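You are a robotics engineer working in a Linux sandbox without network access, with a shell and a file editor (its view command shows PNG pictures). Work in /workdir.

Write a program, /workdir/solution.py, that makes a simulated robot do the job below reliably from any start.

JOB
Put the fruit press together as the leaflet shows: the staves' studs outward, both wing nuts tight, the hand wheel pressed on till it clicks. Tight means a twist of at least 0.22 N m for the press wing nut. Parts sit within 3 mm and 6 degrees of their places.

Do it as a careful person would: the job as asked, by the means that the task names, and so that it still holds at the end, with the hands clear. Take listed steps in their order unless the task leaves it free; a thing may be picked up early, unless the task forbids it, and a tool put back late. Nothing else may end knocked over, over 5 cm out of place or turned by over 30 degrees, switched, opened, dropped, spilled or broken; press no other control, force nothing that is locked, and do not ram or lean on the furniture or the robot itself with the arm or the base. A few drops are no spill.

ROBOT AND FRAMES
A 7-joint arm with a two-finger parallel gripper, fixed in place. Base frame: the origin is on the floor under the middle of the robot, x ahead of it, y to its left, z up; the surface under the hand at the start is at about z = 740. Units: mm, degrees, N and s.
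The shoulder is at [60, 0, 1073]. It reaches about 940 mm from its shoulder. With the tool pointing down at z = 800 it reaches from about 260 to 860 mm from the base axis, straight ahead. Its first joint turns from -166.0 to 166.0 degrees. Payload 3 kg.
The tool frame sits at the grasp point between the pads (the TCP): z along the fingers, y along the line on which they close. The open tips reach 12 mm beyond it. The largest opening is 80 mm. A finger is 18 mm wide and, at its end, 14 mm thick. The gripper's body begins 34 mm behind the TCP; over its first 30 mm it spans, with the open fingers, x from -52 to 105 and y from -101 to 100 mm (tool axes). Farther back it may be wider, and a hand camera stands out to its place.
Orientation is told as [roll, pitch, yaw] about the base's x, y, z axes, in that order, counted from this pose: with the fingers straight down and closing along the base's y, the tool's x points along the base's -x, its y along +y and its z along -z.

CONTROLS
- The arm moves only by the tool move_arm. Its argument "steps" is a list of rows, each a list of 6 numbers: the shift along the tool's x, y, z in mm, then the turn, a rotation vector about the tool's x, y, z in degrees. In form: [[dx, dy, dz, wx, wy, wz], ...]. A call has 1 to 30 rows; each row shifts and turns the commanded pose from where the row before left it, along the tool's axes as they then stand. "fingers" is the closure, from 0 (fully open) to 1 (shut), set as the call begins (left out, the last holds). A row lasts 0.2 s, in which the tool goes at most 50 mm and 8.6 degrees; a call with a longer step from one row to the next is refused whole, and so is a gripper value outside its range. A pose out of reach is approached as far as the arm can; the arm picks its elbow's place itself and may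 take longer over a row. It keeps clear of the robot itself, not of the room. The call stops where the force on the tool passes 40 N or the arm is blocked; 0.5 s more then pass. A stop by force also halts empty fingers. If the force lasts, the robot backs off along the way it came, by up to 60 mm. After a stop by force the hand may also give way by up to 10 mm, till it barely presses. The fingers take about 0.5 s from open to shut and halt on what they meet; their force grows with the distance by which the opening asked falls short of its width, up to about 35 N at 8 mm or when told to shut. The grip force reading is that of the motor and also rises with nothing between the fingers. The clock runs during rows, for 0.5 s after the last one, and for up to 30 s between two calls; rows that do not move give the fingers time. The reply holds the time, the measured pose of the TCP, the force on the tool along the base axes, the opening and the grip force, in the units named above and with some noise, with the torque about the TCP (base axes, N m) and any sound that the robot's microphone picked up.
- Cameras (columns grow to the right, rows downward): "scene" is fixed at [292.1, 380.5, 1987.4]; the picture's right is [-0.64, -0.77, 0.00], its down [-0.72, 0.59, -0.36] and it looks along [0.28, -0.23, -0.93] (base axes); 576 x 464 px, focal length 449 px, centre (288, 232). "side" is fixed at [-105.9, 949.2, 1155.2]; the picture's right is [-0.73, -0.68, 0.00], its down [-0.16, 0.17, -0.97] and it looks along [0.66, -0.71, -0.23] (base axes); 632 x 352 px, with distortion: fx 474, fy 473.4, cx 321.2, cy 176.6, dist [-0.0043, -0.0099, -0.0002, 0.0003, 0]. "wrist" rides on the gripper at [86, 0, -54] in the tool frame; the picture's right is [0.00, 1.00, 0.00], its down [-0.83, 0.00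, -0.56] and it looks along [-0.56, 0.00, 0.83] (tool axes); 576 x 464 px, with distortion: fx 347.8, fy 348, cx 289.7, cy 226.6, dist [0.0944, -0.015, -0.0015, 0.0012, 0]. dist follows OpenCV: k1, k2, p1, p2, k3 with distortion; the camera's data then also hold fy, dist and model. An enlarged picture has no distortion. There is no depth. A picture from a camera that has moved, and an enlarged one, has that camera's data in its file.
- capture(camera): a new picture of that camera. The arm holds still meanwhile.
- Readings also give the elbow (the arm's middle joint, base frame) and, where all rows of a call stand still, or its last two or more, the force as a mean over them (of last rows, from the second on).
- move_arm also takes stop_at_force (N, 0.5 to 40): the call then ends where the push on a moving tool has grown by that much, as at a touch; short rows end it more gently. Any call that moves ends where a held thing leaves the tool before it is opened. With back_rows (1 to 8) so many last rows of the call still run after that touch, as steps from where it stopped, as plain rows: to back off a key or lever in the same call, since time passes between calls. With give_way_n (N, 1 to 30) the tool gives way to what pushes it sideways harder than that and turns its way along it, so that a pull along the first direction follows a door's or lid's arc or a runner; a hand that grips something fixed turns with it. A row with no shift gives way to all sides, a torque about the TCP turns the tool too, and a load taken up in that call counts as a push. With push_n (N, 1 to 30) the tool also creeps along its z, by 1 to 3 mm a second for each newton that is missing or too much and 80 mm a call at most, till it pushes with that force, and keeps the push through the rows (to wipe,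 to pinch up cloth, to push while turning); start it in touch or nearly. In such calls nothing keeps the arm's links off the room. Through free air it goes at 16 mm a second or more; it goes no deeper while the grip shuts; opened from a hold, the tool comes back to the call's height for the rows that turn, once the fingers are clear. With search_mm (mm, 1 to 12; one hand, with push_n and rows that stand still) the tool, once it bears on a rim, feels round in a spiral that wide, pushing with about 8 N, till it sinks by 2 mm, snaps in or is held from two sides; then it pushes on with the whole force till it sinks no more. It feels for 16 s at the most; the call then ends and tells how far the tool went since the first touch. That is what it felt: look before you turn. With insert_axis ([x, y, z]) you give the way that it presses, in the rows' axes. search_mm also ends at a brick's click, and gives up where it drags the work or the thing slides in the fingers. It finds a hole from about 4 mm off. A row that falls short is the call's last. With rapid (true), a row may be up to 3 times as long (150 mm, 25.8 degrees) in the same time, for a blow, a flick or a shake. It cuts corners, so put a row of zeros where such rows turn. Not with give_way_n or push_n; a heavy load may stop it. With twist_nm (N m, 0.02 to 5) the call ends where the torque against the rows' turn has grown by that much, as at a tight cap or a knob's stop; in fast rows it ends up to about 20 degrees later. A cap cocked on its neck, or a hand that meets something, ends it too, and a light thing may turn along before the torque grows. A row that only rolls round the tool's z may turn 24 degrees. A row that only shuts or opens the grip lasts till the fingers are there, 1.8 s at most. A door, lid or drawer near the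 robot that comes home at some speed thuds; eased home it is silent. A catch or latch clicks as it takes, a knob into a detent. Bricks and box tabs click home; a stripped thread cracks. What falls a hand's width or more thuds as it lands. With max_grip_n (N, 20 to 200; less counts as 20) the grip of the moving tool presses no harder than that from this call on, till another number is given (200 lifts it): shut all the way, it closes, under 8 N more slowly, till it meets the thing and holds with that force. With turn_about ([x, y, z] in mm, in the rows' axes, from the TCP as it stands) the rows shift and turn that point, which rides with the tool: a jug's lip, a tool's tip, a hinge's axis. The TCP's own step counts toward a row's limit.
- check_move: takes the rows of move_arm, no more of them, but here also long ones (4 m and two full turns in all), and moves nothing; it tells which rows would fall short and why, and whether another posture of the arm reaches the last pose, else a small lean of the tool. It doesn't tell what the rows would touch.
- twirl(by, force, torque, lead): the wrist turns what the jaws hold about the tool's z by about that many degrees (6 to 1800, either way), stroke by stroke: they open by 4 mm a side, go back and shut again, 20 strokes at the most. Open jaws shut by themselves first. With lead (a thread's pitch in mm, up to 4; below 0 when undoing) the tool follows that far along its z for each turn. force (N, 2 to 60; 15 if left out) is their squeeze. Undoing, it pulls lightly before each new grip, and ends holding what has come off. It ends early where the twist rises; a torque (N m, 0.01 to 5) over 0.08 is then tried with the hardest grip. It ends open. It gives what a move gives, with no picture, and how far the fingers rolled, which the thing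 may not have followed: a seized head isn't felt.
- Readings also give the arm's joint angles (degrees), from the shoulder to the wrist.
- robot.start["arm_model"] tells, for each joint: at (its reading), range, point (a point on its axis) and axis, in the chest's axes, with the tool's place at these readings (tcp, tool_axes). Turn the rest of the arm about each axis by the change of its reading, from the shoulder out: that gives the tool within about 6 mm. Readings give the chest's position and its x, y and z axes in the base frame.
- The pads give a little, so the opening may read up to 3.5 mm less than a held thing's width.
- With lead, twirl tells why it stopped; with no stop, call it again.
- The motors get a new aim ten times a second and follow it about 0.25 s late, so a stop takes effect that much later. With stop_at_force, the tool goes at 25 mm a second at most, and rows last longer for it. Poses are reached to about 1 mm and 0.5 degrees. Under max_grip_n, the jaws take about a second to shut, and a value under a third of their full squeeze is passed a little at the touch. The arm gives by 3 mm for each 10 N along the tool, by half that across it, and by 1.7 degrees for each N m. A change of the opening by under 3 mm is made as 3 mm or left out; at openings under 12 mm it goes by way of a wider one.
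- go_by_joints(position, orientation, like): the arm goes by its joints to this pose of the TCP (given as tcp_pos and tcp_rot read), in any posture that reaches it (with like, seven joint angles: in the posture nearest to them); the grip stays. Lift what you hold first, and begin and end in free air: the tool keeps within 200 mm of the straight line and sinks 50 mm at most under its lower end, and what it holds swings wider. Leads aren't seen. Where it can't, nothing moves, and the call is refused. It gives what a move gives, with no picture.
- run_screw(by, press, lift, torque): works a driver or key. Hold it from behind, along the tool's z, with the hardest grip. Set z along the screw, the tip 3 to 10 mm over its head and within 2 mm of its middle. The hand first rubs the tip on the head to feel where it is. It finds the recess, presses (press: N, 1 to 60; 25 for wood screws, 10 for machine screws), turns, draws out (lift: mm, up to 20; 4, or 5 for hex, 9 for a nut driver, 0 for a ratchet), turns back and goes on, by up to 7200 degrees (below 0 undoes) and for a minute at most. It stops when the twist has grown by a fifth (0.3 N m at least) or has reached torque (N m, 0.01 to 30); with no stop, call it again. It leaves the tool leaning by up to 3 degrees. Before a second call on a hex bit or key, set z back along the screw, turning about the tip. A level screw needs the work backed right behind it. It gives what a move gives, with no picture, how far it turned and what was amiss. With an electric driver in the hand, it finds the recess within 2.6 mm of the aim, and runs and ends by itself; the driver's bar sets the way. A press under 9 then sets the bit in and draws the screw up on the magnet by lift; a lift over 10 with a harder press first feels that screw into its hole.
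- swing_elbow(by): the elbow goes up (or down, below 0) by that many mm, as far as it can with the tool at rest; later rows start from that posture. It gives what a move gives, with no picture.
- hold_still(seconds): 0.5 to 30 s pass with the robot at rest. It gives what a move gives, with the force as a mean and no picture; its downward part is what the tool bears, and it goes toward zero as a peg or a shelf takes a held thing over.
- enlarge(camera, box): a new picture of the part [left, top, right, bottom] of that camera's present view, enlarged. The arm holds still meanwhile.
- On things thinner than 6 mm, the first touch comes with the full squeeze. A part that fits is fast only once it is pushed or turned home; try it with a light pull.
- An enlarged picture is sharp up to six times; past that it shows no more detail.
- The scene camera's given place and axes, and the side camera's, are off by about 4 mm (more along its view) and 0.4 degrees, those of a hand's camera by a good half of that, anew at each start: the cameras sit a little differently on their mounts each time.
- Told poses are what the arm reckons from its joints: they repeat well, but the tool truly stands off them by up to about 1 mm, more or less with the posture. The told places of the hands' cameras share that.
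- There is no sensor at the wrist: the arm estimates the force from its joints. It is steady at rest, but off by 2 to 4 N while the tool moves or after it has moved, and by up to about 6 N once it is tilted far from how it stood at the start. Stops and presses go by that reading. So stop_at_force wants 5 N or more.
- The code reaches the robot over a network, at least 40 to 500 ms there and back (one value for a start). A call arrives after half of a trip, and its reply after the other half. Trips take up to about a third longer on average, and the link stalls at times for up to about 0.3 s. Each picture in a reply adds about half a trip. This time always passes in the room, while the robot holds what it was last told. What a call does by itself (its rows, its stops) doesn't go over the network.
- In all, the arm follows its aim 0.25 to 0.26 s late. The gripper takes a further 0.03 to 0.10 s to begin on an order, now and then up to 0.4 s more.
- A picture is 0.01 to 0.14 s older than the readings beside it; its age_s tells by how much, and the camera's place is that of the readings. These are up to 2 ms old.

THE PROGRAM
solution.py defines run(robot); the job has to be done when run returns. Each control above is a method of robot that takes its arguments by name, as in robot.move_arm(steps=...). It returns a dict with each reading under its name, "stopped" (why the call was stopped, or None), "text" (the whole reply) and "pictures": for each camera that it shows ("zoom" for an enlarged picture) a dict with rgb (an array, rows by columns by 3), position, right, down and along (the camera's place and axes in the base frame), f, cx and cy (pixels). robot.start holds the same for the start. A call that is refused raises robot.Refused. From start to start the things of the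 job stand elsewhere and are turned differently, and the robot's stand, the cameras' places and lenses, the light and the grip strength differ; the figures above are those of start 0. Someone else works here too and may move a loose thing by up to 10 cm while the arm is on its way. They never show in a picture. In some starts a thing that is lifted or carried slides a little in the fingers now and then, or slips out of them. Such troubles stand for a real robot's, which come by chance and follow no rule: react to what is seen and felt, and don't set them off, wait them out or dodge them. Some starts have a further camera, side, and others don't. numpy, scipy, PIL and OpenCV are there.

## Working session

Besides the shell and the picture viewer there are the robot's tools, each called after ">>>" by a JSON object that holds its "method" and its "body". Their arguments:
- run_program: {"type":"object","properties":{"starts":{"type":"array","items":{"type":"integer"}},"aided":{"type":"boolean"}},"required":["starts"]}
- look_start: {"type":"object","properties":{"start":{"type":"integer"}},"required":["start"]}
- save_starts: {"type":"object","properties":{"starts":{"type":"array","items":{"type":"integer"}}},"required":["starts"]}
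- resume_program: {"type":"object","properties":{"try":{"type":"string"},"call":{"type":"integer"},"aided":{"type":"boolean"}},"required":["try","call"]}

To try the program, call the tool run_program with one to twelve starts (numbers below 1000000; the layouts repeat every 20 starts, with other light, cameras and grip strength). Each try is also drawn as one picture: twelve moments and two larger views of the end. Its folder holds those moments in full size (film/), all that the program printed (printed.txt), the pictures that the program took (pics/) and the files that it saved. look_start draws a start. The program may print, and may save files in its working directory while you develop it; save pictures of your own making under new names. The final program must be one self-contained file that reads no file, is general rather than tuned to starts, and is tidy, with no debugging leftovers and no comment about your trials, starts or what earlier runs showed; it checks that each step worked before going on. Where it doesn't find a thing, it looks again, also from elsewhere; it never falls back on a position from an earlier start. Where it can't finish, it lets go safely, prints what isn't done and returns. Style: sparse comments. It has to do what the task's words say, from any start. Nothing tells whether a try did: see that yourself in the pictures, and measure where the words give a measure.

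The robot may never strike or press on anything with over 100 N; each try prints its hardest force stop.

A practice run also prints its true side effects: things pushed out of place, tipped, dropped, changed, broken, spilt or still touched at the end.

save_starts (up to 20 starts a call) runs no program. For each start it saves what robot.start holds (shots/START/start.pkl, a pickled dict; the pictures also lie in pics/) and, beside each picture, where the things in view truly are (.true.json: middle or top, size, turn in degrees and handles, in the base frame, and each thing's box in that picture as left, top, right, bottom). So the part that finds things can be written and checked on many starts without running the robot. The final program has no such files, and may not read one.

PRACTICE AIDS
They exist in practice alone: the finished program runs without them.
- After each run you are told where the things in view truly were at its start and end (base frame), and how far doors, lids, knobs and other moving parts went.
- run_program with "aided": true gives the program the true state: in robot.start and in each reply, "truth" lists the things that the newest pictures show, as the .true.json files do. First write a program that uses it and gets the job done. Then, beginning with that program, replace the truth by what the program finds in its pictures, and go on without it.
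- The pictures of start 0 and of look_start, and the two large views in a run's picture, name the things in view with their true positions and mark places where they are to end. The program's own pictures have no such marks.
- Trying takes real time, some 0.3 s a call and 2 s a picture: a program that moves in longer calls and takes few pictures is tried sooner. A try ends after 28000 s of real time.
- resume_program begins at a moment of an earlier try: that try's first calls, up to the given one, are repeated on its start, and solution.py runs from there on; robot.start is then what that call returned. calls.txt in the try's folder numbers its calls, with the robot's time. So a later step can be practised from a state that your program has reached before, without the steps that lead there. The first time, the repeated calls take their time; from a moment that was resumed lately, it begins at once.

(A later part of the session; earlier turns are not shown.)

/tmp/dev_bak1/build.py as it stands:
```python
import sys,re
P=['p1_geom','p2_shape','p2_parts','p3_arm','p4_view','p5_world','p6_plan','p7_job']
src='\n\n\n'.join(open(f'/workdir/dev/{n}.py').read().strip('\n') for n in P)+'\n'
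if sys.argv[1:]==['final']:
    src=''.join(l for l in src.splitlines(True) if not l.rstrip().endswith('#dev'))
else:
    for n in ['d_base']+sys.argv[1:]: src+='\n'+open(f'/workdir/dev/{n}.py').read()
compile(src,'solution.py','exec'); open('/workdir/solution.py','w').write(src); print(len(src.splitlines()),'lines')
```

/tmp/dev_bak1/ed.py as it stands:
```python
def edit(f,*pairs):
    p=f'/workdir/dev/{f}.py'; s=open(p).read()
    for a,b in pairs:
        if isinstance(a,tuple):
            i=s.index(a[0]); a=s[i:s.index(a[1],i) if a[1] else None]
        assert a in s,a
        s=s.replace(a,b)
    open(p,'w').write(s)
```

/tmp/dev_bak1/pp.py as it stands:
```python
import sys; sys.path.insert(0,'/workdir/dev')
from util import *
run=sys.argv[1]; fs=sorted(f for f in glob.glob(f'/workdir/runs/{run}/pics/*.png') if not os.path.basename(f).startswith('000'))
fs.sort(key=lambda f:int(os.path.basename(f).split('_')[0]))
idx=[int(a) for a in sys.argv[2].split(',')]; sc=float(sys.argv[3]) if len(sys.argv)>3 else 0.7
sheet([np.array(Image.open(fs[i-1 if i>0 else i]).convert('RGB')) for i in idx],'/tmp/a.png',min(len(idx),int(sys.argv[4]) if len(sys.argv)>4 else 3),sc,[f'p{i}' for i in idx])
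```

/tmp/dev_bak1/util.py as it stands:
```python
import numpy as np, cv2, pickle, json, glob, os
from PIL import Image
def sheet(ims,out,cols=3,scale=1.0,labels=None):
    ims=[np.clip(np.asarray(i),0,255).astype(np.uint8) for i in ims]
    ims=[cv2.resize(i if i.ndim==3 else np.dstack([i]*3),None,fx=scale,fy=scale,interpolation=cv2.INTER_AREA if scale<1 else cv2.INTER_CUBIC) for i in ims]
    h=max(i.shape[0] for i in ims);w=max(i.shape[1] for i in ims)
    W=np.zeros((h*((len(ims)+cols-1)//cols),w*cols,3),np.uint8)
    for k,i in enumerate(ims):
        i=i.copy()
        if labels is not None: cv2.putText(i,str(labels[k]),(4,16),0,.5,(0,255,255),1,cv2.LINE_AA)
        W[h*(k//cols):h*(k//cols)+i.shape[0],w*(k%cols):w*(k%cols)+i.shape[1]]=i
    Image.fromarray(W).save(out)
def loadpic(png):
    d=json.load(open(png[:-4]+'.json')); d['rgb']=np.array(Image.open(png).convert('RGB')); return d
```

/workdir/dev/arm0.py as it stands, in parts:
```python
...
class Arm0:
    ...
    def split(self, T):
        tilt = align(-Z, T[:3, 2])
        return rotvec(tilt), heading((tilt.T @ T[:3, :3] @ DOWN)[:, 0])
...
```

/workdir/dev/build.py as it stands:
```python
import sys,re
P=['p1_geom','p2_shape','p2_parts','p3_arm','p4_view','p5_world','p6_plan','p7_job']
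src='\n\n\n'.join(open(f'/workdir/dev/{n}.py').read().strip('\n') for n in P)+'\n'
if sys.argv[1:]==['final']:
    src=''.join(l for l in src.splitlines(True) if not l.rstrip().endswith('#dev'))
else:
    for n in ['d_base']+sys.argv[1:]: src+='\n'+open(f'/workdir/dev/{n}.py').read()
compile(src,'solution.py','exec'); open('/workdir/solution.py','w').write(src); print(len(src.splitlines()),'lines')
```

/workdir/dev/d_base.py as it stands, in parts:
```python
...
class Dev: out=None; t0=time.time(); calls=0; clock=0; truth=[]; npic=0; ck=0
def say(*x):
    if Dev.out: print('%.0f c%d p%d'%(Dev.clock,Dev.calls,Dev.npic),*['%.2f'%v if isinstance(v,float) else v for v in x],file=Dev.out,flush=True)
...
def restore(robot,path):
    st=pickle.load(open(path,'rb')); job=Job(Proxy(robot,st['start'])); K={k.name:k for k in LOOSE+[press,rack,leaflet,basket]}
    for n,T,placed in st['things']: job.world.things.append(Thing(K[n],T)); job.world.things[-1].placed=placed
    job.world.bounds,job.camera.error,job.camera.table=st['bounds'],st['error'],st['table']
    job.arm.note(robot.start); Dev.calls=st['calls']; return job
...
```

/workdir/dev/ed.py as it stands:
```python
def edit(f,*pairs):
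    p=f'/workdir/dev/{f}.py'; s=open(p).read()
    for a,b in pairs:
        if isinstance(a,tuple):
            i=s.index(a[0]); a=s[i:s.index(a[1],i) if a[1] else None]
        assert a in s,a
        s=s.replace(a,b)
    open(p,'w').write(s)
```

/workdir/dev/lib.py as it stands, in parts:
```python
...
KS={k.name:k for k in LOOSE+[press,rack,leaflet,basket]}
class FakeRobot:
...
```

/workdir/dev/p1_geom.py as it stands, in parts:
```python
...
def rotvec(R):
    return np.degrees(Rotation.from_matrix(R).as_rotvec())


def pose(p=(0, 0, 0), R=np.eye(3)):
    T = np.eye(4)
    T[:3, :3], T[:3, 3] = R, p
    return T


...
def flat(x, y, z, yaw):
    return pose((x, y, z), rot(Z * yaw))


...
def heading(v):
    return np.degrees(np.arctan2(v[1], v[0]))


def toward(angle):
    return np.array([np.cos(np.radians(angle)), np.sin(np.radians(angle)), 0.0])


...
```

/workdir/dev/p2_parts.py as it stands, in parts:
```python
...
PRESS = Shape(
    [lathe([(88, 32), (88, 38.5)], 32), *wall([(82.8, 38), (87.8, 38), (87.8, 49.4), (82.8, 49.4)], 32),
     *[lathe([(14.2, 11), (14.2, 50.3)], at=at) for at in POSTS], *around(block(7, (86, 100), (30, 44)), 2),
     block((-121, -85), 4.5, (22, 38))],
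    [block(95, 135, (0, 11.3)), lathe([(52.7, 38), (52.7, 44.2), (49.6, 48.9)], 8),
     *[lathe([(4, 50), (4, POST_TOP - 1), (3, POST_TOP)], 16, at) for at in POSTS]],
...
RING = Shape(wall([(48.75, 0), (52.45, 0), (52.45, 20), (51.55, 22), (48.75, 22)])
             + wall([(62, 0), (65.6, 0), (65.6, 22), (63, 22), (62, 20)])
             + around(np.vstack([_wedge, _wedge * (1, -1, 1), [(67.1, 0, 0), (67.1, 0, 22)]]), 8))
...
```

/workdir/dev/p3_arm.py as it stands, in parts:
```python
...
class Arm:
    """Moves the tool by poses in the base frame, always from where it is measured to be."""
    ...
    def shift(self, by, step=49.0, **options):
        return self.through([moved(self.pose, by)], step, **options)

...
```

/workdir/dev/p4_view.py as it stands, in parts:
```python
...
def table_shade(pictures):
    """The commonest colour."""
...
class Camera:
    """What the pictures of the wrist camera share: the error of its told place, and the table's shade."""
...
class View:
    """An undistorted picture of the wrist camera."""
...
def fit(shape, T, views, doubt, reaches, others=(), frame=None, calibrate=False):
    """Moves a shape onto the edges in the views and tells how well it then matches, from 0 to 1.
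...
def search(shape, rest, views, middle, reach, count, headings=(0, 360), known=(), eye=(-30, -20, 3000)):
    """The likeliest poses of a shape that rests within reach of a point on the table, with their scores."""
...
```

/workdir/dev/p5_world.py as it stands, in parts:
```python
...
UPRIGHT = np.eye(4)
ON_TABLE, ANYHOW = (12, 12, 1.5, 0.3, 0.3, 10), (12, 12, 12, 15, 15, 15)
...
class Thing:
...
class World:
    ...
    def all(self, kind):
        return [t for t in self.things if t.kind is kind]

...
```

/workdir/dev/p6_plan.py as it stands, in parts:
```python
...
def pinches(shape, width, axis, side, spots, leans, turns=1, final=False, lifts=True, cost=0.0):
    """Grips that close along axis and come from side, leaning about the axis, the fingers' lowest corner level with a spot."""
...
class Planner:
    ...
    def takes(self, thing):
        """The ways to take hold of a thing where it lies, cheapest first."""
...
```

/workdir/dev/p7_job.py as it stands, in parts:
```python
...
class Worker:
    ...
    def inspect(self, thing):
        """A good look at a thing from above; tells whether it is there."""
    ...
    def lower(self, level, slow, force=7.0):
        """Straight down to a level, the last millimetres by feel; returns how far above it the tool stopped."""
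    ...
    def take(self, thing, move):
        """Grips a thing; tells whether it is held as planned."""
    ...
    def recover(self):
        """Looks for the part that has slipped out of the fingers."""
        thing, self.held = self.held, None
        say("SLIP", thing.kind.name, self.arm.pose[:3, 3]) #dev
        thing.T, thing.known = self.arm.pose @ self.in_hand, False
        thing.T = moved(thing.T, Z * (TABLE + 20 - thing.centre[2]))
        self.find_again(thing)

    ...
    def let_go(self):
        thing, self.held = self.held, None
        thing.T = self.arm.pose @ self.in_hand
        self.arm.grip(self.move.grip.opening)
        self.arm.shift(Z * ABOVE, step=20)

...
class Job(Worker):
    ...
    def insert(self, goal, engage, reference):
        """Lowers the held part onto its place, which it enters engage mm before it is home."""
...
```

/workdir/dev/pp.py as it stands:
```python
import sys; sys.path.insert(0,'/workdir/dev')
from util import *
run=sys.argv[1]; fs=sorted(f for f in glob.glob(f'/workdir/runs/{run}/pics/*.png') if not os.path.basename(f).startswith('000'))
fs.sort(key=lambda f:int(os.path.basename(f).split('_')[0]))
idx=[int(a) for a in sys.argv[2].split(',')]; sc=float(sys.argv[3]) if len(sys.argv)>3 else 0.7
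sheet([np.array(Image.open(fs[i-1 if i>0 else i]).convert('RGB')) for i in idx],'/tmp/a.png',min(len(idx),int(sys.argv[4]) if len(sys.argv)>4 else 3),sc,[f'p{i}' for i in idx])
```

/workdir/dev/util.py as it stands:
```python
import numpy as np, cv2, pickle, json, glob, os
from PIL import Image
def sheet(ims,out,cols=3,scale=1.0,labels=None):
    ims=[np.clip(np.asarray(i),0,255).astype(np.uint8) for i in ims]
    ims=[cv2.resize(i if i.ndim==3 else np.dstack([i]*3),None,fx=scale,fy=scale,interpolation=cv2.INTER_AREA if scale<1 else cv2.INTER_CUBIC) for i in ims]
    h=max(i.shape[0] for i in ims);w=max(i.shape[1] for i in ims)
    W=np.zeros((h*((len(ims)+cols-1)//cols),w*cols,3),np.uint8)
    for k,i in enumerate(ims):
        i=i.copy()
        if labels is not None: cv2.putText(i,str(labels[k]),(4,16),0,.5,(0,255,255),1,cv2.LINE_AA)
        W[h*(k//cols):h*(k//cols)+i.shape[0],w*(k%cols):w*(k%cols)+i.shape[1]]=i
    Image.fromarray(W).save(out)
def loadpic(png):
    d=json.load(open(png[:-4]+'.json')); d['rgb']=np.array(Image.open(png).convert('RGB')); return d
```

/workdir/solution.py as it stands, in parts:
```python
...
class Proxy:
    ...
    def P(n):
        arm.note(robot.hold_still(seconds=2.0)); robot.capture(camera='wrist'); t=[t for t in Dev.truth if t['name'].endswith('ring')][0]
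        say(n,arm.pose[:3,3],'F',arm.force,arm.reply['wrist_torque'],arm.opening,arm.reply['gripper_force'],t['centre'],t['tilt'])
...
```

```bash
cd /workdir; for s in 1 4 6 7; do echo == $s $(grep -m1 gripped runs/022_start$s/log.txt | cut -d' ' -f7); grep "in hand" runs/022_start$s/log.txt | cut -d' ' -f1,6- | tr -s ' ' | awk '{printf "%s | ", $0} END {print ""}' | cut -c1-2400; done
```

```text
== 1 47.80
79 ring 0.74 [ 1. -0.1 0.6] [-0.7 -0.3 0.1] | 108 stave 0.74 [-0.5 -0. -0.3] [ 0.1 -0.1 0.2] | 149 stave 0.73 [-0.8 0. -0.2] [-0.1 0.1 0.1] | 174 stave 0.76 [ 0.1 -0. 2.1] [0. 2.5 0. ] | 204 stave 0.70 [-1.8 -0. -0.8] [-0.8 0.2 0.3] | 234 stave 0.76 [-0.1 0. 0.9] [-0. 3.2 0. ] | 270 stave 0.83 [-0. 0. -0.1] [-0.3 -0.4 0.2] | 296 stave 0.84 [-0. 0. 0.4] [-0. 1.1 0. ] | 337 stave 0.63 [-1.1 0. -0.9] [ 0.5 0.3 -0.6] | 367 stave 0.71 [ 1. 0. -0.3] [-0. 2. 0.] | 371 stave 0.75 [0.2 0. 0.6] [-0. -0.3 0.1] | 376 stave 0.75 [ 0.9 -0. 0.2] [-0.1 -0.7 -0. ] | 380 stave 0.76 [ 0. 0. -0.] [-0. -0.1 0.1] | 409 stave 0.83 [0.6 0.1 0. ] [-0.5 0.1 0.3] | 434 stave 0.71 [-1.2 -0. -0.7] [ 0.4 -0.5 -0.3] | 459 stave 0.83 [ 0.5 0. -0.4] [-0.4 0.2 0. ] | 588 stave 0.84 [0.2 0.1 0.2] [-0.1 0.3 0.5] | 618 stave 0.61 [-0.1 -0. -0.3] [-0.1 -1.5 0.2] | 647 stave 0.69 [0.4 0. 0.2] [-0. -0.6 -0.1] | 692 stave 0.77 [-0.6 0. -0.1] [ 0. -0.3 -0.1] | 721 stave 0.81 [ 0.8 0. -0.6] [-0.1 0.3 0. ] | 748 sleeve 0.79 [ 0.3 -0. -0.3] [ 0.1 0. -0.1] | 771 stave 0.40 [0. 0.2 0.4] [-0.3 0.1 -0.3] | 813 stave 0.69 [0.2 0. 0.2] [ 0.5 -0.2 -0.9] | 840 stave 0.54 [ 0.9 0. -0.3] [ 0.3 -0.1 -0.1] | 845 stave 0.54 [ 0.8 0. -0.5] [ 0.1 -0.6 0. ] | 848 stave 0.40 [ 0.5 -0.1 0.1] [-0.4 -0.1 -0.2] | 852 stave 0.37 [ 0.4 -0. 0.4] [ 0.2 -0.4 -0.1] | 855 stave 0.42 [ 0.2 -0. 0.1] [-0.2 -0.3 0. ] | 860 stave 0.43 [-0.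 0. -0.2] [ 0.3 0.1 -0. ] | 870 stave 0.63 [ 0.8 0. -0.6] [ 0.1 -0.6 0.2] | 919 stave 0.68 [-1.3 -0.1 -0.4] [ 0.2 0.1 -0.1] | 940 stave 0.66 [ 0. 0. -0.5] [-0. -0. 0.] | 967 hoop 0.48 [-0.5 -0. -0.4] [ 0.1 0.1 -0. ] | 991 sleeve 0.72 [ 1.3 0. -2.8] [ 0.1 -0.2 0.2] | 1029 sleeve 0.79 [-0.5 0.1 0.7] [-0.1 1.3 -0. ] | 1093 yoke 0.72 [ 1.4 0. -1. ] [ 0. 0.2 -0. ] | 1098 yoke 0.73 [ 0.1 -0. -0.1] [ 0.1 0.1 -0. ] | 1101 yoke 0.75 [-0. 0. 0.1] [-0. 0.1 0. ] | 1105 yoke 0.73 [-0. 0. -0.] [-0. 0.3 -0. ] | 1113 yoke 0.73 [ 0.2 -0. -0.1] [ 0.2 0.3 -0.1] | 1117 yoke 0.75 [-0.1 0. 0.1] [0. 0.2 0. ] | 
== 4 38.00
83 ring 0.66 [1.2 0.6 0.6] [ 0. -0.1 -0.1] | 112 stave 0.76 [ 0.1 0.3 -0. ] [0.3 0.1 0.8] | 160 stave 0.54 [-0.2 0.3 -0.2] [-0.3 -0.3 -0.4] | 244 stave 0.67 [-1.2 0.3 -0.1] [-0.2 -0. -0.3] | 281 stave 0.66 [0.2 0.5 0.1] [-0.7 0.4 0. ] | 329 stave 0.73 [1.8 0.5 0.3] [ 0. -1.3 -0.1] | 370 stave 0.68 [-1.3 0.3 -1.4] [-0.3 1.4 0.5] | 397 stave 0.78 [-0.4 0.4 -0.5] [-0.4 0.1 0.8] | 432 stave 0.70 [-1.1 0.5 0.1] [-0. -0.6 -0.1] | 456 stave 0.86 [-0.2 0.4 0.1] [-0.4 -0. 0.9] | 519 stave 0.65 [0.1 0.2 0.5] [-0.1 -0.5 0.4] | 554 stave 0.74 [-0.6 0.3 -0.7] [0.1 0.2 0.8] | 626 stave 0.66 [-0.9 0.3 0. ] [-0.1 -0.2 -0.3] | 656 stave 0.67 [0.8 0.3 0.6] [0.6 1.2 0.6] | 662 stave 0.71 [-0. 0.1 0.4] [0.2 0. 0.2] | 668 stave 0.70 [ 0.3 -0. -0.2] [-0.1 -0.1 -0. ] | 672 stave 0.68 [-0.1 -0. -0. ] [-0.1 0.1 0. ] | 872 stave 0.65 [-0.7 0.3 0.2] [-0.3 -1.8 -0.3] | 898 stave 0.50 [0.2 0.3 0.4] [-0.2 0. 0.8] | 
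== 6 38.80
85 ring 0.72 [ 1.5 0.2 -1.9] [-0.2 0.2 -0.1] | 112 stave 0.80 [-0.3 0. 0.8] [-0.2 -0.5 0.2] | 129 stave 0.81 [-0.4 0. -0.6] [-0. -0. 0.3] | 145 stave 0.82 [-0.1 0.1 -0.6] [ 0.1 -0.1 0.3] | 162 stave 0.81 [-0.4 0.1 -0.2] [0. 0.1 0.3] | 178 stave 0.81 [-0.2 0. -0.6] [-0.7 0.1 0.2] | 194 stave 0.80 [ 0. 0. -0.4] [-0.2 0.1 0.3] | 211 stave 0.81 [-0.2 0.1 -0.5] [ 0.2 -0. 0.4] | 227 stave 0.82 [-0.2 0.1 -0.2] [-0.4 -0.1 0.2] | 243 stave 0.81 [-0.3 0.1 -0.6] [-0.1 0. 0.4] | 259 stave 0.82 [-0.1 0.1 -0.2] [-0.1 -0. 0.2] | 276 stave 0.79 [-0.1 0. 1.7] [-0. 0.2 0.2] | 292 stave 0.72 [-0.4 0. 1.2] [0.1 1.1 0.3] | 308 stave 0.81 [-0.1 0. -0.3] [-0.3 0. 0.1] | 324 stave 0.80 [-0.1 0.1 -0. ] [-0.2 -0. 0.2] | 341 stave 0.81 [-0.3 0.1 -0.4] [0.1 0. 0.3] | 357 stave 0.82 [-0.1 0.1 -0.4] [0.1 0. 0.2] | 
== 7 41.40
74 ring 0.76 [-0.1 -0.3 -1.2] [ 0.1 0. -0.1] | 102 stave 0.84 [-0.7 -0.2 0. ] [-0.2 0. -0.5] | 135 stave 0.81 [ 1.1 -0.2 -1.7] [-0.3 0.2 -0.1] | 156 stave 0.83 [ 0.6 -0.2 -1.4] [ 0.6 0.2 -0.4] | 187 stave 0.66 [-0.9 -0.2 -0.7] [ 0.7 0.1 -0.6] | 209 stave 0.81 [ 0.6 -0.2 -0.5] [-0.1 -0.3 -0.5] | 244 stave 0.75 [-0.2 -0.3 0.7] [-0.1 1.6 -0.4] | 267 stave 0.81 [ 1. -0.1 -0.4] [ 0.2 -0.2 -0.4] | 293 stave 0.57 [-0.9 -0.2 0.1] [0.3 0.9 0.1] | 316 stave 0.78 [ 1.2 -0.2 -1.7] [ 0.2 -0. -0.8] | 341 stave 0.36 [ 0.3 -0.2 -0.1] [ 0.1 0.1 -0.4] | 365 stave 0.78 [-1.4 -0.3 1. ] [ 1.5 -0.5 -0.3] | 388 stave 0.82 [ 0.6 -0.2 -0.8] [ 0.6 -0.1 -0.1] | 411 stave 0.54 [-0.2 -0.2 -0.7] [ 0.6 -0.1 -0.2] | 438 stave 0.78 [-0.2 -0.2 0.1] [ 0.4 -0.4 0.3] | 461 stave 0.52 [ 0.4 -0.3 -0.7] [-0. -0.2 -0.4] | 482 stave 0.66 [-0. -0.2 -1.1] [ 0.4 0.4 -0.3] | 508 stave 0.82 [-1. -0.3 0.2] [-0.2 0.2 -0.1] | 534 stave 0.74 [ 0.4 -0.2 -1.7] [ 0.1 -0.8 0.5] | 555 stave 0.69 [-0. -0.2 -1.6] [-0.1 0.1 -0.6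] | 584 hoop 0.57 [-0.9 -0.2 -0.7] [0.1 0.5 0.2] | 608 sleeve 0.74 [-1.1 -0.2 0.8] [1.3 0.2 0.1] | 648 sleeve 0.61 [-0.9 -0.2 0.8] [ 0.3 -0. 0.1] | 684 yoke 0.69 [-0.1 -0.2 -1. ] [ 0.2 -0.2 0.2] | 711 wing nut 0.69 [ 1.4 -0.3 -1.9] [ 0.1 -0.2 0.1] | 734 wing nut 0.74 [ 0.5 -0.2 -1.5] [0.2 0.3 0.2] | 739 wing nut 0.76 [ 0. -0. -0.1] [ 0. -0.8 0. ] | 
```

```bash
cd /workdir; cat > dev/d_c.py <<'EOF'
def main(robot):
    job=restore(robot,'/workdir/runs/010_start0/ck22.pkl'); arm=job.arm; robot=job.robot
    thing=job.world.all(ring)[0]; out=toward(22.5)
    def truth():
        robot.capture(camera='wrist'); return [t for t in Dev.truth if t['name'].endswith('ring')][0]
    for rep in range(4):
      for depth,lean in ((12.5,0),(12.5,10),(4,0)):
        job.planner.grips[ring]=pinches(RING,16.85,out,Z,[57.2*out+Z*depth],[lean],8,True)
        try:
            if arm.width is None and job.held: job.recover(); thing=job.world.all(ring)[0]; job.inspect(thing)
            thing.failed=[]
            if not job.take(thing,job.planner.takes(thing)[0]): continue
            z0=arm.pose[2,3]
            arm.shift(Z*25,15); arm.shift(Z*140,35); arm.shift(Z*-140,35); t=truth()
            say('RESULT',depth,lean,'slid',751+arm.pose[2,3]-z0-t['centre'][2],t['tilt'],arm.opening)
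            job.lower(z0,10,5); job.let_go(); thing.T=flat(*thing.T[:2,3],740,heading(thing.T[:,0]))
        except Slip: say('RESULT',depth,lean,'slipped at',arm.pose[2,3]-z0)
EOF
python3 dev/build.py d_c
```

```text
1680 lines
```

>>> {"method": "resume_program", "body": {"try": "022_start0", "call": 22, "aided": true}}

```text
start 0: the program ran to its end; ended at 279 s after 166 calls; force stops 0; side effects: none; picture: runs/024_start0/film.png
truly, at the start (base frame, mm): stave ring middle [495.0, -81.0, 751.0], turned 162.0 degrees; basket stave middle [549.0, 504.0, 750.0], turned 173.0 degrees; basket stave middle [685.0, 609.0, 746.0], turned -154.0 degrees; basket stave middle [585.0, 426.0, 770.0], turned 102.0 degrees; basket stave middle [527.0, 342.0, 749.0], turned -59.0 degrees; basket stave middle [679.0, 274.0, 798.0], turned 30.0 degrees; basket stave middle [824.0, 187.0, 750.0], turned -58.0 degrees; basket stave middle [504.0, 122.0, 746.0], turned 173.0 degrees; basket stave middle [428.0, 316.0, 746.0], turned -25.0 degrees; basket hoop middle [774.0, -138.0, 749.0], turned 165.0 degrees; press yoke middle [812.0, 383.0, 789.0], turned -91.0 degrees; post sleeve middle [715.0, 435.0, 810.0], turned -90.0 degrees; post sleeve middle [715.0, 335.0, 810.0], turned -90.0 degrees; press wing nut middle [572.0, -377.0, 749.0], turned 149.0 degrees; press wing nut middle [537.0, -300.0, 749.0], turned 32.0 degrees; hand wheel middle [805.0, -337.0, 755.0], turned 32.0 degrees
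truly, at the end (base frame, mm): stave ring middle [503.0, -137.0, 751.0], turned 162.0 degrees; basket stave middle [549.0, 504.0, 750.0], turned 173.0 degrees; basket stave middle [685.0, 609.0, 746.0], turned -154.0 degrees; basket stave middle [585.0, 426.0, 770.0], turned 102.0 degrees; basket stave middle [527.0, 342.0, 749.0], turned -59.0 degrees; basket stave middle [679.0, 274.0, 798.0], turned 30.0 degrees; basket stave middle [824.0, 187.0, 750.0], turned -58.0 degrees; basket stave middle [504.0, 122.0, 746.0], turned 173.0 degrees; basket stave middle [428.0, 316.0, 746.0], turned -25.0 degrees; basket hoop middle [774.0, -138.0, 749.0], turned 165.0 degrees; press yoke middle [812.0, 383.0, 789.0], turned -91.0 degrees; post sleeve middle [715.0, 435.0, 810.0], turned -90.0 degrees; post sleeve middle [715.0, 335.0, 810.0], turned -90.0 degrees; press wing nut middle [572.0, -377.0, 749.0], turned 149.0 degrees; press wing nut middle [537.0, -300.0, 749.0], turned 32.0 degrees; hand wheel middle [805.0, -337.0, 755.0], turned 32.0 degrees
```

```bash
cd /workdir; grep "RESULT\|EXC\|Error" runs/024_start0/log.txt | cut -c1-200; echo; cut -c1-250 runs/022_start3/log.txt | head; echo;  grep -v "home\|CHECKP\|orient" runs/022_start6/log.txt | cut -c1-230 | sed -n '17,42p'; grep TEXT runs/022_start6/log.txt | cut -c1-300
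```

```text
71 c29 p1 RESULT 12.50 0 slipped at 24.80
91 c45 p6 RESULT 12.50 10 slid 2.40 1 16.30
108 c57 p7 RESULT 4 0 slipped at 165.90
130 c73 p12 RESULT 12.50 0 slid 0.40 0 16.30
147 c87 p14 RESULT 12.50 10 slid -0.10 0 16.30
166 c101 p16 RESULT 4 0 slid 1.40 0 16.30
183 c115 p18 RESULT 12.50 0 slid 0.00 0 16.30
197 c126 p19 RESULT 12.50 10 slipped at 25.40
220 c142 p24 RESULT 4 0 slid -0.60 0 16.80
237 c156 p26 RESULT 12.50 0 slid 0.20 0 16.30
255 c170 p28 RESULT 12.50 10 slid -0.30 0 16.30
273 c184 p30 RESULT 4 0 slid 0.50 0 16.80

69 c48 p24 TROUBLE the press wasn't found
71 c49 p24 END 182.95

91 c39 p15    truth ring err [-0.4 -0.4  3.5] tilt 0.1/0 yaw 0.0
91 c39 p15 STEP stave 1
97 c41 p16 refit stave 0.75 [-0.4 -0.1  0.2] 0.67
97 c41 p16    truth stave err [-0.4 -0.7  3.3] tilt 0.6/0 yaw -0.4
97 c41 p16 MOVE stave [610.6 301.3 801.3] cost 4.5 w 9 G [-2.4  0.  93.9] [-0.3  0.  -0.9] z [ 0.1 -0.3 -0.9] -> [452.2 126.6 740. ] [0. 0. 1.]
102 c44 p17 refit stave 0.76 [0.7 0.  0.6] 0.68
102 c44 p17    truth stave err [-0.  -0.4  2.7] tilt 0.2/0 yaw -0.2
106 c46 p17 down [-0.5  0.7 -0.2] [ 0.6 -1.5  0.8] False
107 c47 p17 gripped 8.20 9 39.20 [ 0.4 -1.5  0.9]
112 c51 p18 in hand stave 0.80 [-0.3  0.   0.8] [-0.2 -0.5  0.2]
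112 c51 p18    truth stave err [ 0.3 -0.6  3.9] tilt 0.0/0 yaw -0.6
114 c52 p18    TEXT move_arm stops so far: 1, the hardest at 40 N / stopped in row 2: the force on the tool passed its limit at 40 N (the readings are from after the stop); the commanded pose is now the measured one
115 c53 p18    TEXT move_arm stops so far: 1, the hardest at 40 N
115 c53 p18 lower 6.51 [ 0.6 -1.6  0.9] True
116 c54 p18    TEXT move_arm stops so far: 1, the hardest at 40 N
118 c55 p18    TEXT move_arm stops so far: 1, the hardest at 40 N
118 c55 p18 MOVE stave [449.8 126.6 790. ] cost 3.0 w 9 G [-3.7  0.  92.9] [-0.2  0.  -1. ] z [-0.  -0.2 -1. ] -> [458.3 106.  740. ] [0. 0. 1.]
120 c56 p18    TEXT move_arm stops so far: 1, the hardest at 40 N
121 c57 p18    TEXT move_arm stops so far: 1, the hardest at 40 N
121 c58 p19 refit stave 0.82 [-0.  -0.5  2.6] 0.38
121 c58 p19    truth stave err [-0.2 -1.1  3.3] tilt 0.1/0 yaw 0.3
123 c59 p19    TEXT move_arm stops so far: 1, the hardest at 40 N
125 c60 p19    TEXT move_arm stops so far: 1, the hardest at 40 N
125 c60 p19 down [-0.1 -0.   0.3] [-0.1 -1.4  1.2] False
126 c61 p19    TEXT move_arm stops so far: 1, the hardest at 40 N
126 c61 p19 gripped 8.20 9 39.00 [-0.2 -1.5  1.3]
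114 c52 p18    TEXT move_arm stops so far: 1, the hardest at 40 N / stopped in row 2: the force on the tool passed its limit at 40 N (the readings are from after the stop); the commanded pose is now the measured one
115 c53 p18    TEXT move_arm stops so far: 1, the hardest at 40 N
116 c54 p18    TEXT move_arm stops so far: 1, the hardest at 40 N
118 c55 p18    TEXT move_arm stops so far: 1, the hardest at 40 N
120 c56 p18    TEXT move_arm stops so far: 1, the hardest at 40 N
121 c57 p18    TEXT move_arm stops so far: 1, the hardest at 40 N
123 c59 p19    TEXT move_arm stops so far: 1, the hardest at 40 N
125 c60 p19    TEXT move_arm stops so far: 1, the hardest at 40 N
126 c61 p19    TEXT move_arm stops so far: 1, the hardest at 40 N
128 c62 p19    TEXT move_arm stops so far: 1, the hardest at 40 N
129 c63 p19    TEXT move_arm stops so far: 1, the hardest at 40 N
130 c65 p20    TEXT move_arm stops so far: 1, the hardest at 40 N
132 c66 p20    TEXT move_arm stops so far: 1, the hardest at 40 N
133 c67 p20    TEXT move_arm stops so far: 1, the hardest at 40 N
134 c68 p20    TEXT move_arm stops so far: 1, the hardest at 40 N
136 c69 p20    TEXT move_arm stops so far: 1, the hardest at 40 N
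138 c70 p20    TEXT move_arm stops so far: 1, the hardest at 40 N
140 c72 p21    TEXT move_arm stops so far: 1, the hardest at 40 N
142 c73 p21    TEXT move_arm stops so far: 1, the hardest at 40 N
143 c74 p21    TEXT move_arm stops so far: 1, the hardest at 40 N
144 c75 p21    TEXT move_arm stops so far: 1, the hardest at 40 N
145 c76 p21    TEXT move_arm stops so far: 1, the hardest at 40 N
147 c78 p22    TEXT move_arm stops so far: 1, the hardest at 40 N
148 c79 p22    TEXT move_arm stops so far: 1, the hardest at 40 N
149 c80 p22    TEXT move_arm stops so far: 1, the hardest at 40 N
151 c81 p22    TEXT move_arm stops so far: 1, the hardest at 40 N
153 c82 p22    TEXT move_arm stops so far: 1, the hardest at 40 N
154 c83 p22    TEXT move_arm stops so far: 1, the hardest at 40 N
156 c85 p23    TEXT move_arm stops so far: 1, the hardest at 40 N
158 c86 p23    TEXT move_arm stops so far: 1, the hardest at 40 N
159 c87 p23    TEXT move_arm stops so far: 1, the hardest at 40 N
160 c88 p23    TEXT move_arm stops so far: 1, the hardest at 40 N
162 c89 p23    TEXT move_arm stops so far: 1, the hardest at 40 N
163 c91 p24    TEXT move_arm stops so far: 1, the hardest at 40 N
164 c92 p24    TEXT move_arm stops so far: 1, the hardest at 40 N
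166 c93 p24    TEXT move_arm stops so far: 1, the hardest at 40 N
167 c94 p24    TEXT move_arm stops so far: 1, the hardest at 40 N
169 c95 p24    TEXT move_arm stops so far: 1, the hardest at 40 N
170 c96 p24    TEXT move_arm stops so far: 1, the hardest at 40 N
172 c98 p25    TEXT move_arm stops so far: 1, the hardest at 40 N
174 c99 p25    TEXT move_arm stops so far: 1, the hardest at 40 N
175 c100 p25    TEXT move_arm stops so far: 1, the hardest at 40 N
177 c101 p25    TEXT move_arm stops so far: 1, the hardest at 40 N
178 c102 p25    TEXT move_arm stops so far: 1, the hardest at 40 N
179 c104 p26    TEXT move_arm stops so far: 1, the hardest at 40 N
181 c105 p26    TEXT move_arm stops so far: 1, the hardest at 40 N
182 c106 p26    TEXT move_arm stops so far: 1, the hardest at 40 N
183 c107 p26    TEXT move_arm stops so far: 1, the hardest at 40 N
185 c108 p26    TEXT move_arm stops so far: 1, the hardest at 40 N
187 c109 p26    TEXT move_arm stops so far: 1, the hardest at 40 N
188 c111 p27    TEXT move_arm stops so far: 1, the hardest at 40 N
191 c112 p27    TEXT move_arm stops so far: 1, the hardest at 40 N
192 c113 p27    TEXT move_arm stops so far: 1, the hardest at 40 N
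193 c114 p27    TEXT move_arm stops so far: 1, the hardest at 40 N
194 c115 p27    TEXT move_arm stops so far: 1, the hardest at 40 N
196 c117 p28    TEXT move_arm stops so far: 1, the hardest at 40 N
197 c118 p28    TEXT move_arm stops so far: 1, the hardest at 40 N
198 c119 p28    TEXT move_arm stops so far: 1, the hardest at 40 N
200 c120 p28    TEXT move_arm stops so far: 1, the hardest at 40 N
202 c121 p28    TEXT move_arm stops so far: 1, the hardest at 40 N
203 c122 p28    TEXT move_arm stops so far: 1, the hardest at 40 N
205 c124 p29    TEXT move_arm stops so far: 1, the hardest at 40 N
207 c125 p29    TEXT move_arm stops so far: 1, the hardest at 40 N
208 c126 p29    TEXT move_arm stops so far: 1, the hardest at 40 N
210 c127 p29    TEXT move_arm stops so far: 1, the hardest at 40 N
211 c128 p29    TEXT move_arm stops so far: 1, the hardest at 40 N
213 c130 p30    TEXT move_arm stops so far: 1, the hardest at 40 N
214 c131 p30    TEXT move_arm stops so far: 1, the hardest at 40 N
215 c132 p30    TEXT move_arm stops so far: 1, the hardest at 40 N
216 c133 p30    TEXT move_arm stops so far: 1, the hardest at 40 N
218 c134 p30    TEXT move_arm stops so far: 1, the hardest at 40 N
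220 c135 p30    TEXT move_arm stops so far: 1, the hardest at 40 N
221 c137 p31    TEXT move_arm stops so far: 1, the hardest at 40 N
224 c138 p31    TEXT move_arm stops so far: 1, the hardest at 40 N
225 c139 p31    TEXT move_arm stops so far: 1, the hardest at 40 N
226 c140 p31    TEXT move_arm stops so far: 1, the hardest at 40 N
227 c141 p31    TEXT move_arm stops so far: 1, the hardest at 40 N
229 c143 p32    TEXT move_arm stops so far: 1, the hardest at 40 N
230 c144 p32    TEXT move_arm stops so far: 1, the hardest at 40 N
231 c145 p32    TEXT move_arm stops so far: 1, the hardest at 40 N
233 c146 p32    TEXT move_arm stops so far: 1, the hardest at 40 N
235 c147 p32    TEXT move_arm stops so far: 1, the hardest at 40 N
236 c148 p32    TEXT move_arm stops so far: 1, the hardest at 40 N
238 c150 p33    TEXT move_arm stops so far: 1, the hardest at 40 N
240 c151 p33    TEXT move_arm stops so far: 1, the hardest at 40 N
241 c152 p33    TEXT move_arm stops so far: 1, the hardest at 40 N
242 c153 p33    TEXT move_arm stops so far: 1, the hardest at 40 N
243 c154 p33    TEXT move_arm stops so far: 1, the hardest at 40 N
245 c156 p34    TEXT move_arm stops so far: 1, the hardest at 40 N
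246 c157 p34    TEXT move_arm stops so far: 1, the hardest at 40 N
247 c158 p34    TEXT move_arm stops so far: 1, the hardest at 40 N
248 c159 p34    TEXT move_arm stops so far: 1, the hardest at 40 N
250 c160 p34    TEXT move_arm stops so far: 1, the hardest at 40 N
252 c161 p34    TEXT move_arm stops so far: 1, the hardest at 40 N
253 c163 p35    TEXT move_arm stops so far: 1, the hardest at 40 N
256 c164 p35    TEXT move_arm stops so far: 1, the hardest at 40 N
257 c165 p35    TEXT move_arm stops so far: 1, the hardest at 40 N
258 c166 p35    TEXT move_arm stops so far: 1, the hardest at 40 N
259 c167 p35    TEXT move_arm stops so far: 1, the hardest at 40 N
261 c169 p36    TEXT move_arm stops so far: 1, the hardest at 40 N
262 c170 p36    TEXT move_arm stops so far: 1, the hardest at 40 N
263 c171 p36    TEXT move_arm stops so far: 1, the hardest at 40 N
265 c172 p36    TEXT move_arm stops so far: 1, the hardest at 40 N
267 c173 p36    TEXT move_arm stops so far: 1, the hardest at 40 N
268 c174 p36    TEXT move_arm stops so far: 1, the hardest at 40 N
270 c176 p37    TEXT move_arm stops so far: 1, the hardest at 40 N
272 c177 p37    TEXT move_arm stops so far: 1, the hardest at 40 N
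273 c178 p37    TEXT move_arm stops so far: 1, the hardest at 40 N
275 c179 p37    TEXT move_arm stops so far: 1, the hardest at 40 N
276 c180 p37    TEXT move_arm stops so far: 1, the hardest at 40 N
277 c182 p38    TEXT move_arm stops so far: 1, the hardest at 40 N
278 c183 p38    TEXT move_arm stops so far: 1, the hardest at 40 N
280 c184 p38    TEXT move_arm stops so far: 1, the hardest at 40 N
281 c185 p38    TEXT move_arm stops so far: 1, the hardest at 40 N
283 c186 p38    TEXT move_arm stops so far: 1, the hardest at 40 N
284 c187 p38    TEXT move_arm stops so far: 1, the hardest at 40 N
286 c189 p39    TEXT move_arm stops so far: 1, the hardest at 40 N
288 c190 p39    TEXT move_arm stops so far: 1, the hardest at 40 N
289 c191 p39    TEXT move_arm stops so far: 1, the hardest at 40 N
291 c192 p39    TEXT move_arm stops so far: 1, the hardest at 40 N
292 c193 p39    TEXT move_arm stops so far: 1, the hardest at 40 N
293 c195 p40    TEXT move_arm stops so far: 1, the hardest at 40 N
294 c196 p40    TEXT move_arm stops so far: 1, the hardest at 40 N
296 c197 p40    TEXT move_arm stops so far: 1, the hardest at 40 N
297 c198 p40    TEXT move_arm stops so far: 1, the hardest at 40 N
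299 c199 p40    TEXT move_arm stops so far: 1, the hardest at 40 N
300 c200 p40    TEXT move_arm stops so far: 1, the hardest at 40 N
302 c202 p41    TEXT move_arm stops so far: 1, the hardest at 40 N
304 c203 p41    TEXT move_arm stops so far: 1, the hardest at 40 N
306 c204 p41    TEXT move_arm stops so far: 1, the hardest at 40 N
307 c205 p41    TEXT move_arm stops so far: 1, the hardest at 40 N
308 c206 p41    TEXT move_arm stops so far: 1, the hardest at 40 N
310 c208 p42    TEXT move_arm stops so far: 1, the hardest at 40 N
311 c209 p42    TEXT move_arm stops so far: 1, the hardest at 40 N
312 c210 p42    TEXT move_arm stops so far: 1, the hardest at 40 N
313 c211 p42    TEXT move_arm stops so far: 1, the hardest at 40 N
315 c212 p42    TEXT move_arm stops so far: 1, the hardest at 40 N
317 c213 p42    TEXT move_arm stops so far: 1, the hardest at 40 N
318 c215 p43    TEXT move_arm stops so far: 1, the hardest at 40 N
321 c216 p43    TEXT move_arm stops so far: 1, the hardest at 40 N
322 c217 p43    TEXT move_arm stops so far: 1, the hardest at 40 N
323 c218 p43    TEXT move_arm stops so far: 1, the hardest at 40 N
324 c219 p43    TEXT move_arm stops so far: 1, the hardest at 40 N
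326 c221 p44    TEXT move_arm stops so far: 1, the hardest at 40 N
327 c222 p44    TEXT move_arm stops so far: 1, the hardest at 40 N
328 c223 p44    TEXT move_arm stops so far: 1, the hardest at 40 N
330 c224 p44    TEXT move_arm stops so far: 1, the hardest at 40 N
332 c225 p44    TEXT move_arm stops so far: 1, the hardest at 40 N
333 c226 p44    TEXT move_arm stops so far: 1, the hardest at 40 N
335 c228 p45    TEXT move_arm stops so far: 1, the hardest at 40 N
337 c229 p45    TEXT move_arm stops so far: 1, the hardest at 40 N
338 c230 p45    TEXT move_arm stops so far: 1, the hardest at 40 N
340 c231 p45    TEXT move_arm stops so far: 1, the hardest at 40 N
341 c232 p45    TEXT move_arm stops so far: 1, the hardest at 40 N
342 c234 p46    TEXT move_arm stops so far: 1, the hardest at 40 N
343 c235 p46    TEXT move_arm stops so far: 1, the hardest at 40 N
344 c236 p46    TEXT move_arm stops so far: 1, the hardest at 40 N
346 c237 p46    TEXT move_arm stops so far: 1, the hardest at 40 N
348 c238 p46    TEXT move_arm stops so far: 1, the hardest at 40 N
349 c239 p46    TEXT move_arm stops so far: 1, the hardest at 40 N
351 c241 p47    TEXT move_arm stops so far: 1, the hardest at 40 N
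353 c242 p47    TEXT move_arm stops so far: 1, the hardest at 40 N
354 c243 p47    TEXT move_arm stops so far: 1, the hardest at 40 N
356 c244 p47    TEXT move_arm stops so far: 1, the hardest at 40 N
357 c245 p47    TEXT move_arm stops so far: 1, the hardest at 40 N
358 c247 p48    TEXT move_arm stops so far: 1, the hardest at 40 N
360 c248 p48    TEXT move_arm stops so far: 1, the hardest at 40 N
361 c249 p48    TEXT move_arm stops so far: 1, the hardest at 40 N
362 c250 p48    TEXT move_arm stops so far: 1, the hardest at 40 N
364 c251 p48    TEXT move_arm stops so far: 1, the hardest at 40 N
```

```bash
cd /workdir; python3 - <<'EOF'
import sys; sys.path.insert(0,'dev')
from ed import edit
edit('d_base',("if 'changed by as much as was asked' not in l]","if 'changed by as much as was asked' not in l and 'so far' not in l]"))
EOF
cat > dev/lg.sh <<'EOF'
#!/bin/bash
# lg.sh RUN from to [pattern]: log lines between two call numbers
awk -v a=$2 -v b=$3 '{c=substr($2,2)+0; if(c>=a&&c<=b)print}' /workdir/runs/$1/log.txt | grep -v "home\|CHECKP\|orient\|TEXT move_arm stops so far: [0-9]*, the hardest at [0-9]* N$" | grep "${4:-.}" | tr -s ' ' | cut -c1-${W:-190} | head -${N:-45}
EOF
chmod +x dev/lg.sh; for s in 0 1 4 6 7; do grep " press [01]\." runs/022_start$s/log.txt | head -1| cut -c1-150; done; grep -h "survey" runs/022_start6/log.txt | cut -c1-500; dev/lg.sh 022_start6 22 39; python3 dev/pp.py 022_start3 1,2,3,4,5,6,7,8 0.55 4
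```

```text
60 c22 p11 press 0.67 [689.6  99.4 740. ] [-0.   0.1 -0. ] [-1.   1.1  1.5] [-0.1 -0.1  0. ]
60 c22 p11 press 0.70 [690.7   1.2 745.7] [ 0.  -0.2  0.1] [-0.9 -1.4  2.6] [0.  0.1 0.1]
61 c22 p11 press 0.64 [690.   99.8 745.2] [-0.  0.  0.] [ 1.6 -0.5  2.7] [0.  0.1 0.1]
64 c22 p11 press 0.70 [689.5  99.6 743.5] [-0.   0.1  0. ] [-1.2  1.6  2. ] [0.  0.1 0.1]
55 c22 p11 press 0.70 [690.2  98.8 741.8] [-0.   0.1 -0.1] [ 0.9  0.1 -2.3] [ 0.2 -0.2  0.2]
22 c16 p8 survey 0.42 8.66 [('press', 0.67), ('leaflet', 0.33), ('basket', 0.15), ('rack', 0.58), ('sleeve', 0.67), ('sleeve', 0.61), ('yoke', 0.66), ('ring', 0.6), ('hoop', 0.63), ('hand wheel', 0.63), ('stave', 0.65), ('stave', 0.63), ('stave', 0.62), ('stave', 0.59), ('stave', 0.58), ('stave', 0.4), ('stave', 0.38), ('stave', 0.37), ('wing nut', 0.62), ('wing nut', 0.59)]
64 c22 p11 press 0.70 [689.5 99.6 743.5] [-0. 0.1 0. ] [-1.2 1.6 2. ] [0. 0.1 0.1]
64 c22 p11 STEP stave ring
69 c24 p12 refit ring 0.67 [ 0.2 0.7 -0.4] 0.06
69 c24 p12 truth ring err [-0.5 -0.4 3.3] tilt 0.1/0 yaw -0.0
69 c24 p12 MOVE ring [438.5 83.6 754.3] cost 2.7 w 16.85 G [-24.1 51.9 26.9] [-0.3 -0.1 -0.9] z [-0.2 -0.3 -0.9] -> [689.5 99.6 783.5] [0. 0. 1.]
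73 c27 p13 refit ring 0.71 [-0. -0.2 -0.6] 0.07
73 c27 p13 truth ring err [1. 0. 0.2] tilt 0.2/0 yaw -0.0
77 c29 p13 down [-0.6 -0.2 0.1] [ 1.2 -2.7 0.8] False
78 c30 p13 gripped 16.20 16.85 38.80 [ 1.5 -2.7 0.4]
85 c34 p14 in hand ring 0.72 [ 1.5 0.2 -1.9] [-0.2 0.2 -0.1]
85 c34 p14 truth ring err [-0.9 -1. 2.9] tilt 0.5/0 yaw 0.1
85 c34 p14 target press 0.71 [ 0.3 0.3 -0.1] [ 0. -0. -0.]
89 c36 p14 lower 0.30 [-0.9 -1.9 1.2] False
89 c36 p14 IN ring [-0. 0.3 -0.8]
91 c39 p15 seated ring 0.75 [ 0.6 -0.5 -0.4] 0.19
91 c39 p15 truth ring err [-0.4 -0.4 3.5] tilt 0.1/0 yaw 0.0
91 c39 p15 STEP stave 1
```

View /tmp/a.png

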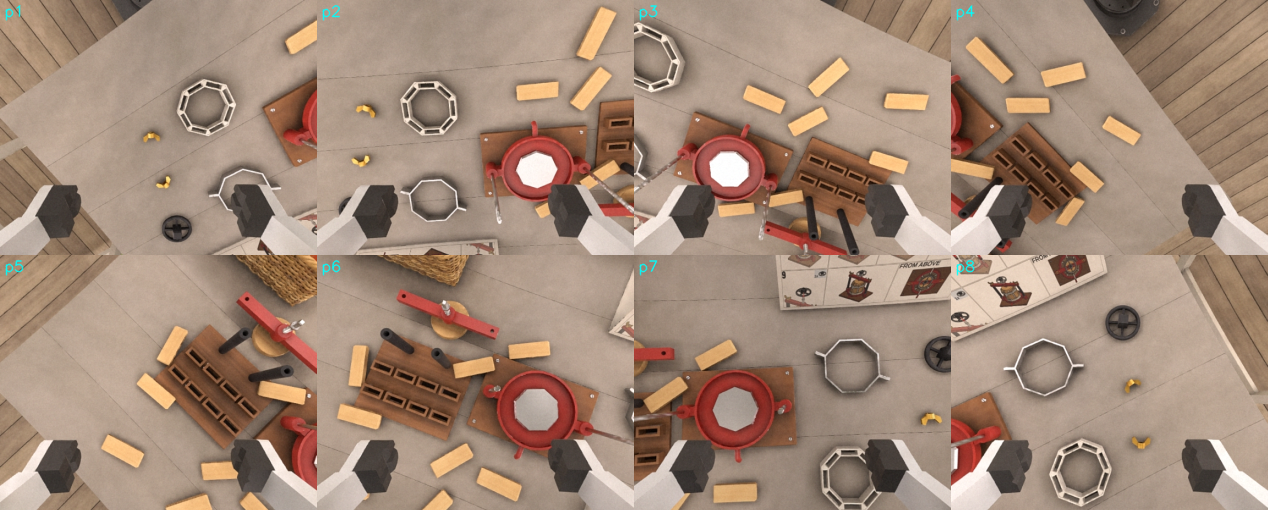

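```bash
cd /workdir; cat >> dev/lib.py <<'EOF'
import json,glob
def run_pics(run):
    out=[]
    for f in sorted(glob.glob(f'/workdir/runs/{run}/pics/*.json'),key=lambda f:int(os.path.basename(f).split('_')[0])):
        if os.path.basename(f).startswith('000') or 'true' in f: continue
        p=json.load(open(f)); p['rgb']=cv2.imread(f[:-5]+'.png')[...,::-1].copy(); out.append(p)
    return out
def run_start(run):
    c=glob.glob(f'/workdir/runs/{run}/ck*.pkl')
    return pickle.load(open(c[0],'rb'))['start'] if c else pickle.load(open('/workdir/shots/%d/start.pkl'%(int(run.split('start')[1])%20),'rb'))
def run_world(run,call=10**6):
    c=max([int(f.split('ck')[-1][:-4]) for f in glob.glob(f'/workdir/runs/{run}/ck*.pkl') if int(f.split('ck')[-1][:-4])<=call])
    st=pickle.load(open(f'/workdir/runs/{run}/ck{c}.pkl','rb')); W=World(740.); W.bounds=st['bounds']
    for n,T,placed in st['things']: W.things.append(Thing(KS[n],T)); W.things[-1].placed=placed
    cam=Camera(st['start']); cam.error,cam.table=st['error'],st['table']; arm=Arm(FakeRobot(st['start']))
    if 'q' in st: arm.q,arm.pose=st['q'],st['pose']
    return W,arm,cam
EOF
cat > /tmp/t.py <<'EOF'
import sys; sys.path.insert(0,'/workdir/dev')
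from lib import *
print({s:[t['foot_top_z'][0] for t in json.load(open(glob.glob(f'/workdir/shots/{s}/pics/*scene.true.json')[0]))['things'] if 'ring' in t['name']] for s in range(20)})
run='022_start3'; st=run_start(run); cam=Camera(st); P=run_pics(run); V=[View(cam,80,p) for p in P[:8]]
print(cam.table); cam.table=table_shade([v.rgb for v in V]); print(cam.table)
for sc,T in search(PRESS,UPRIGHT,V,np.array([660,90,740.]),450,5):
    T2,q=fit(PRESS,T,V,ON_TABLE,(9,6,3,1.5,1)); print('%.2f %.2f'%(sc,q),T[:3,3],heading(T[:,0]),T2[:3,3],heading(T2[:,0]))
EOF
python3 /tmp/t.py
```

```text
{0: [740.0], 1: [740.0], 2: [740.0], 3: [740.0], 4: [740.0], 5: [740.0], 6: [740.0], 7: [740.0], 8: [740.0], 9: [740.0], 10: [740.0], 11: [740.0], 12: [740.0], 13: [740.0], 14: [740.0], 15: [740.0], 16: [740.0], 17: [740.0], 18: [740.0], 19: [740.0]}
[5.12 0.12 0.11]
[5.07 0.12 0.11]
0.90 0.37 [692.29  98.07 740.  ] 0.0 [690.9   99.64 741.47] 1.3579216822631137
0.17 0.07 [748.81 429.08 740.  ] -141.17647058823533 [746.43 433.29 740.32] -140.5029970474473
0.17 0.06 [877.98 299.91 740.  ] -127.05882352941178 [882.18 302.1  740.55] -128.10167770413085
0.17 0.08 [877.98 437.15 740.  ] 148.23529411764704 [882.14 435.51 739.97] 146.52579315282088
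0.17 0.08 [756.88 299.91 740.  ] -35.29411764705885 [757.71 299.65 740.56] -36.04938463827369
```

```bash
cd /workdir; cat > /tmp/t.py <<'EOF'
import sys; sys.path.insert(0,'/workdir/dev')
from lib import *
for run in ['022_start%d'%s for s in (0,1,3,4,6,7)]:
    st=run_start(run); cam=Camera(st); P=run_pics(run); V=[View(cam,80,p) for p in P[:8]]
    cam.table=table_shade([v.rgb for v in V])
    sc,T=search(PRESS,UPRIGHT,V,np.array([660,90,740.]),450,1)[0]
    T,q=fit(PRESS,T,V,(20,20,0.05,0.05,0.05,10),(9,7,5,4,3,2,1.5,1,1),calibrate=True)
    print(run,'%.2f %.2f'%(sc,q),T[:3,3],rotvec(T[:3,:3]),cam.error[:3,3],rotvec(cam.error[:3,:3]))
    if run[-1]!='3':
        C=[View(cam,80,p) for p in P[8:11]]
        T,q=fit(PRESS,T,V+C,(5,5,0.05,0.05,0.05,2),(3,2,1.5,1,0.7),calibrate=True)
        print('      close     %.2f'%(q),T[:3,3],rotvec(T[:3,:3]),cam.error[:3,3],rotvec(cam.error[:3,:3]))
EOF
python3 /tmp/t.py
```

```text
022_start0 0.90 0.66 [689.7   99.38 740.  ] [ 0.    0.01 -0.05] [-0.47  1.47  1.67] [-0.04 -0.13  0.04]
      close     0.67 [689.65  99.4  740.  ] [-0.    0.05 -0.01] [-0.98  1.22  1.47] [-0.05 -0.1   0.02]
022_start1 0.89 0.67 [691.68   1.2  740.01] [ 0.02 -0.04  0.1 ] [-0.89 -1.75  7.37] [0.11 0.08 0.1 ]
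      close     0.69 [691.64   1.23 740.04] [ 0.03 -0.08  0.09] [-0.95 -3.19  7.56] [-0.04  0.08  0.09]
022_start3 0.90 0.70 [691.82 100.48 740.  ] [ 0.02 -0.01 -0.05] [ 1.3  -1.48  3.32] [0.31 0.15 0.16]
022_start4 0.88 0.64 [690.9   99.92 740.  ] [-0.  0.  0.] [ 1.24 -1.61  7.12] [-0.    0.09  0.13]
      close     0.63 [690.83  99.98 740.01] [-0.02  0.01  0.02] [ 0.57 -2.42  7.11] [-0.09  0.13  0.1 ]
022_start6 0.90 0.70 [690.09  99.69 740.  ] [0.   0.02 0.02] [-1.31  0.9   5.06] [0.01 0.16 0.09]
      close     0.70 [690.05  99.69 740.  ] [-0.01  0.08  0.05] [-1.79  0.75  4.96] [0.01 0.18 0.07]
022_start7 0.92 0.67 [690.59  98.8  739.99] [-0.    0.02 -0.04] [ 1.1  -0.06 -0.56] [ 0.24 -0.17  0.18]
      close     0.67 [690.54  98.84 740.  ] [-0.02  0.08 -0.04] [ 0.69 -0.24 -0.77] [ 0.25 -0.15  0.15]
```

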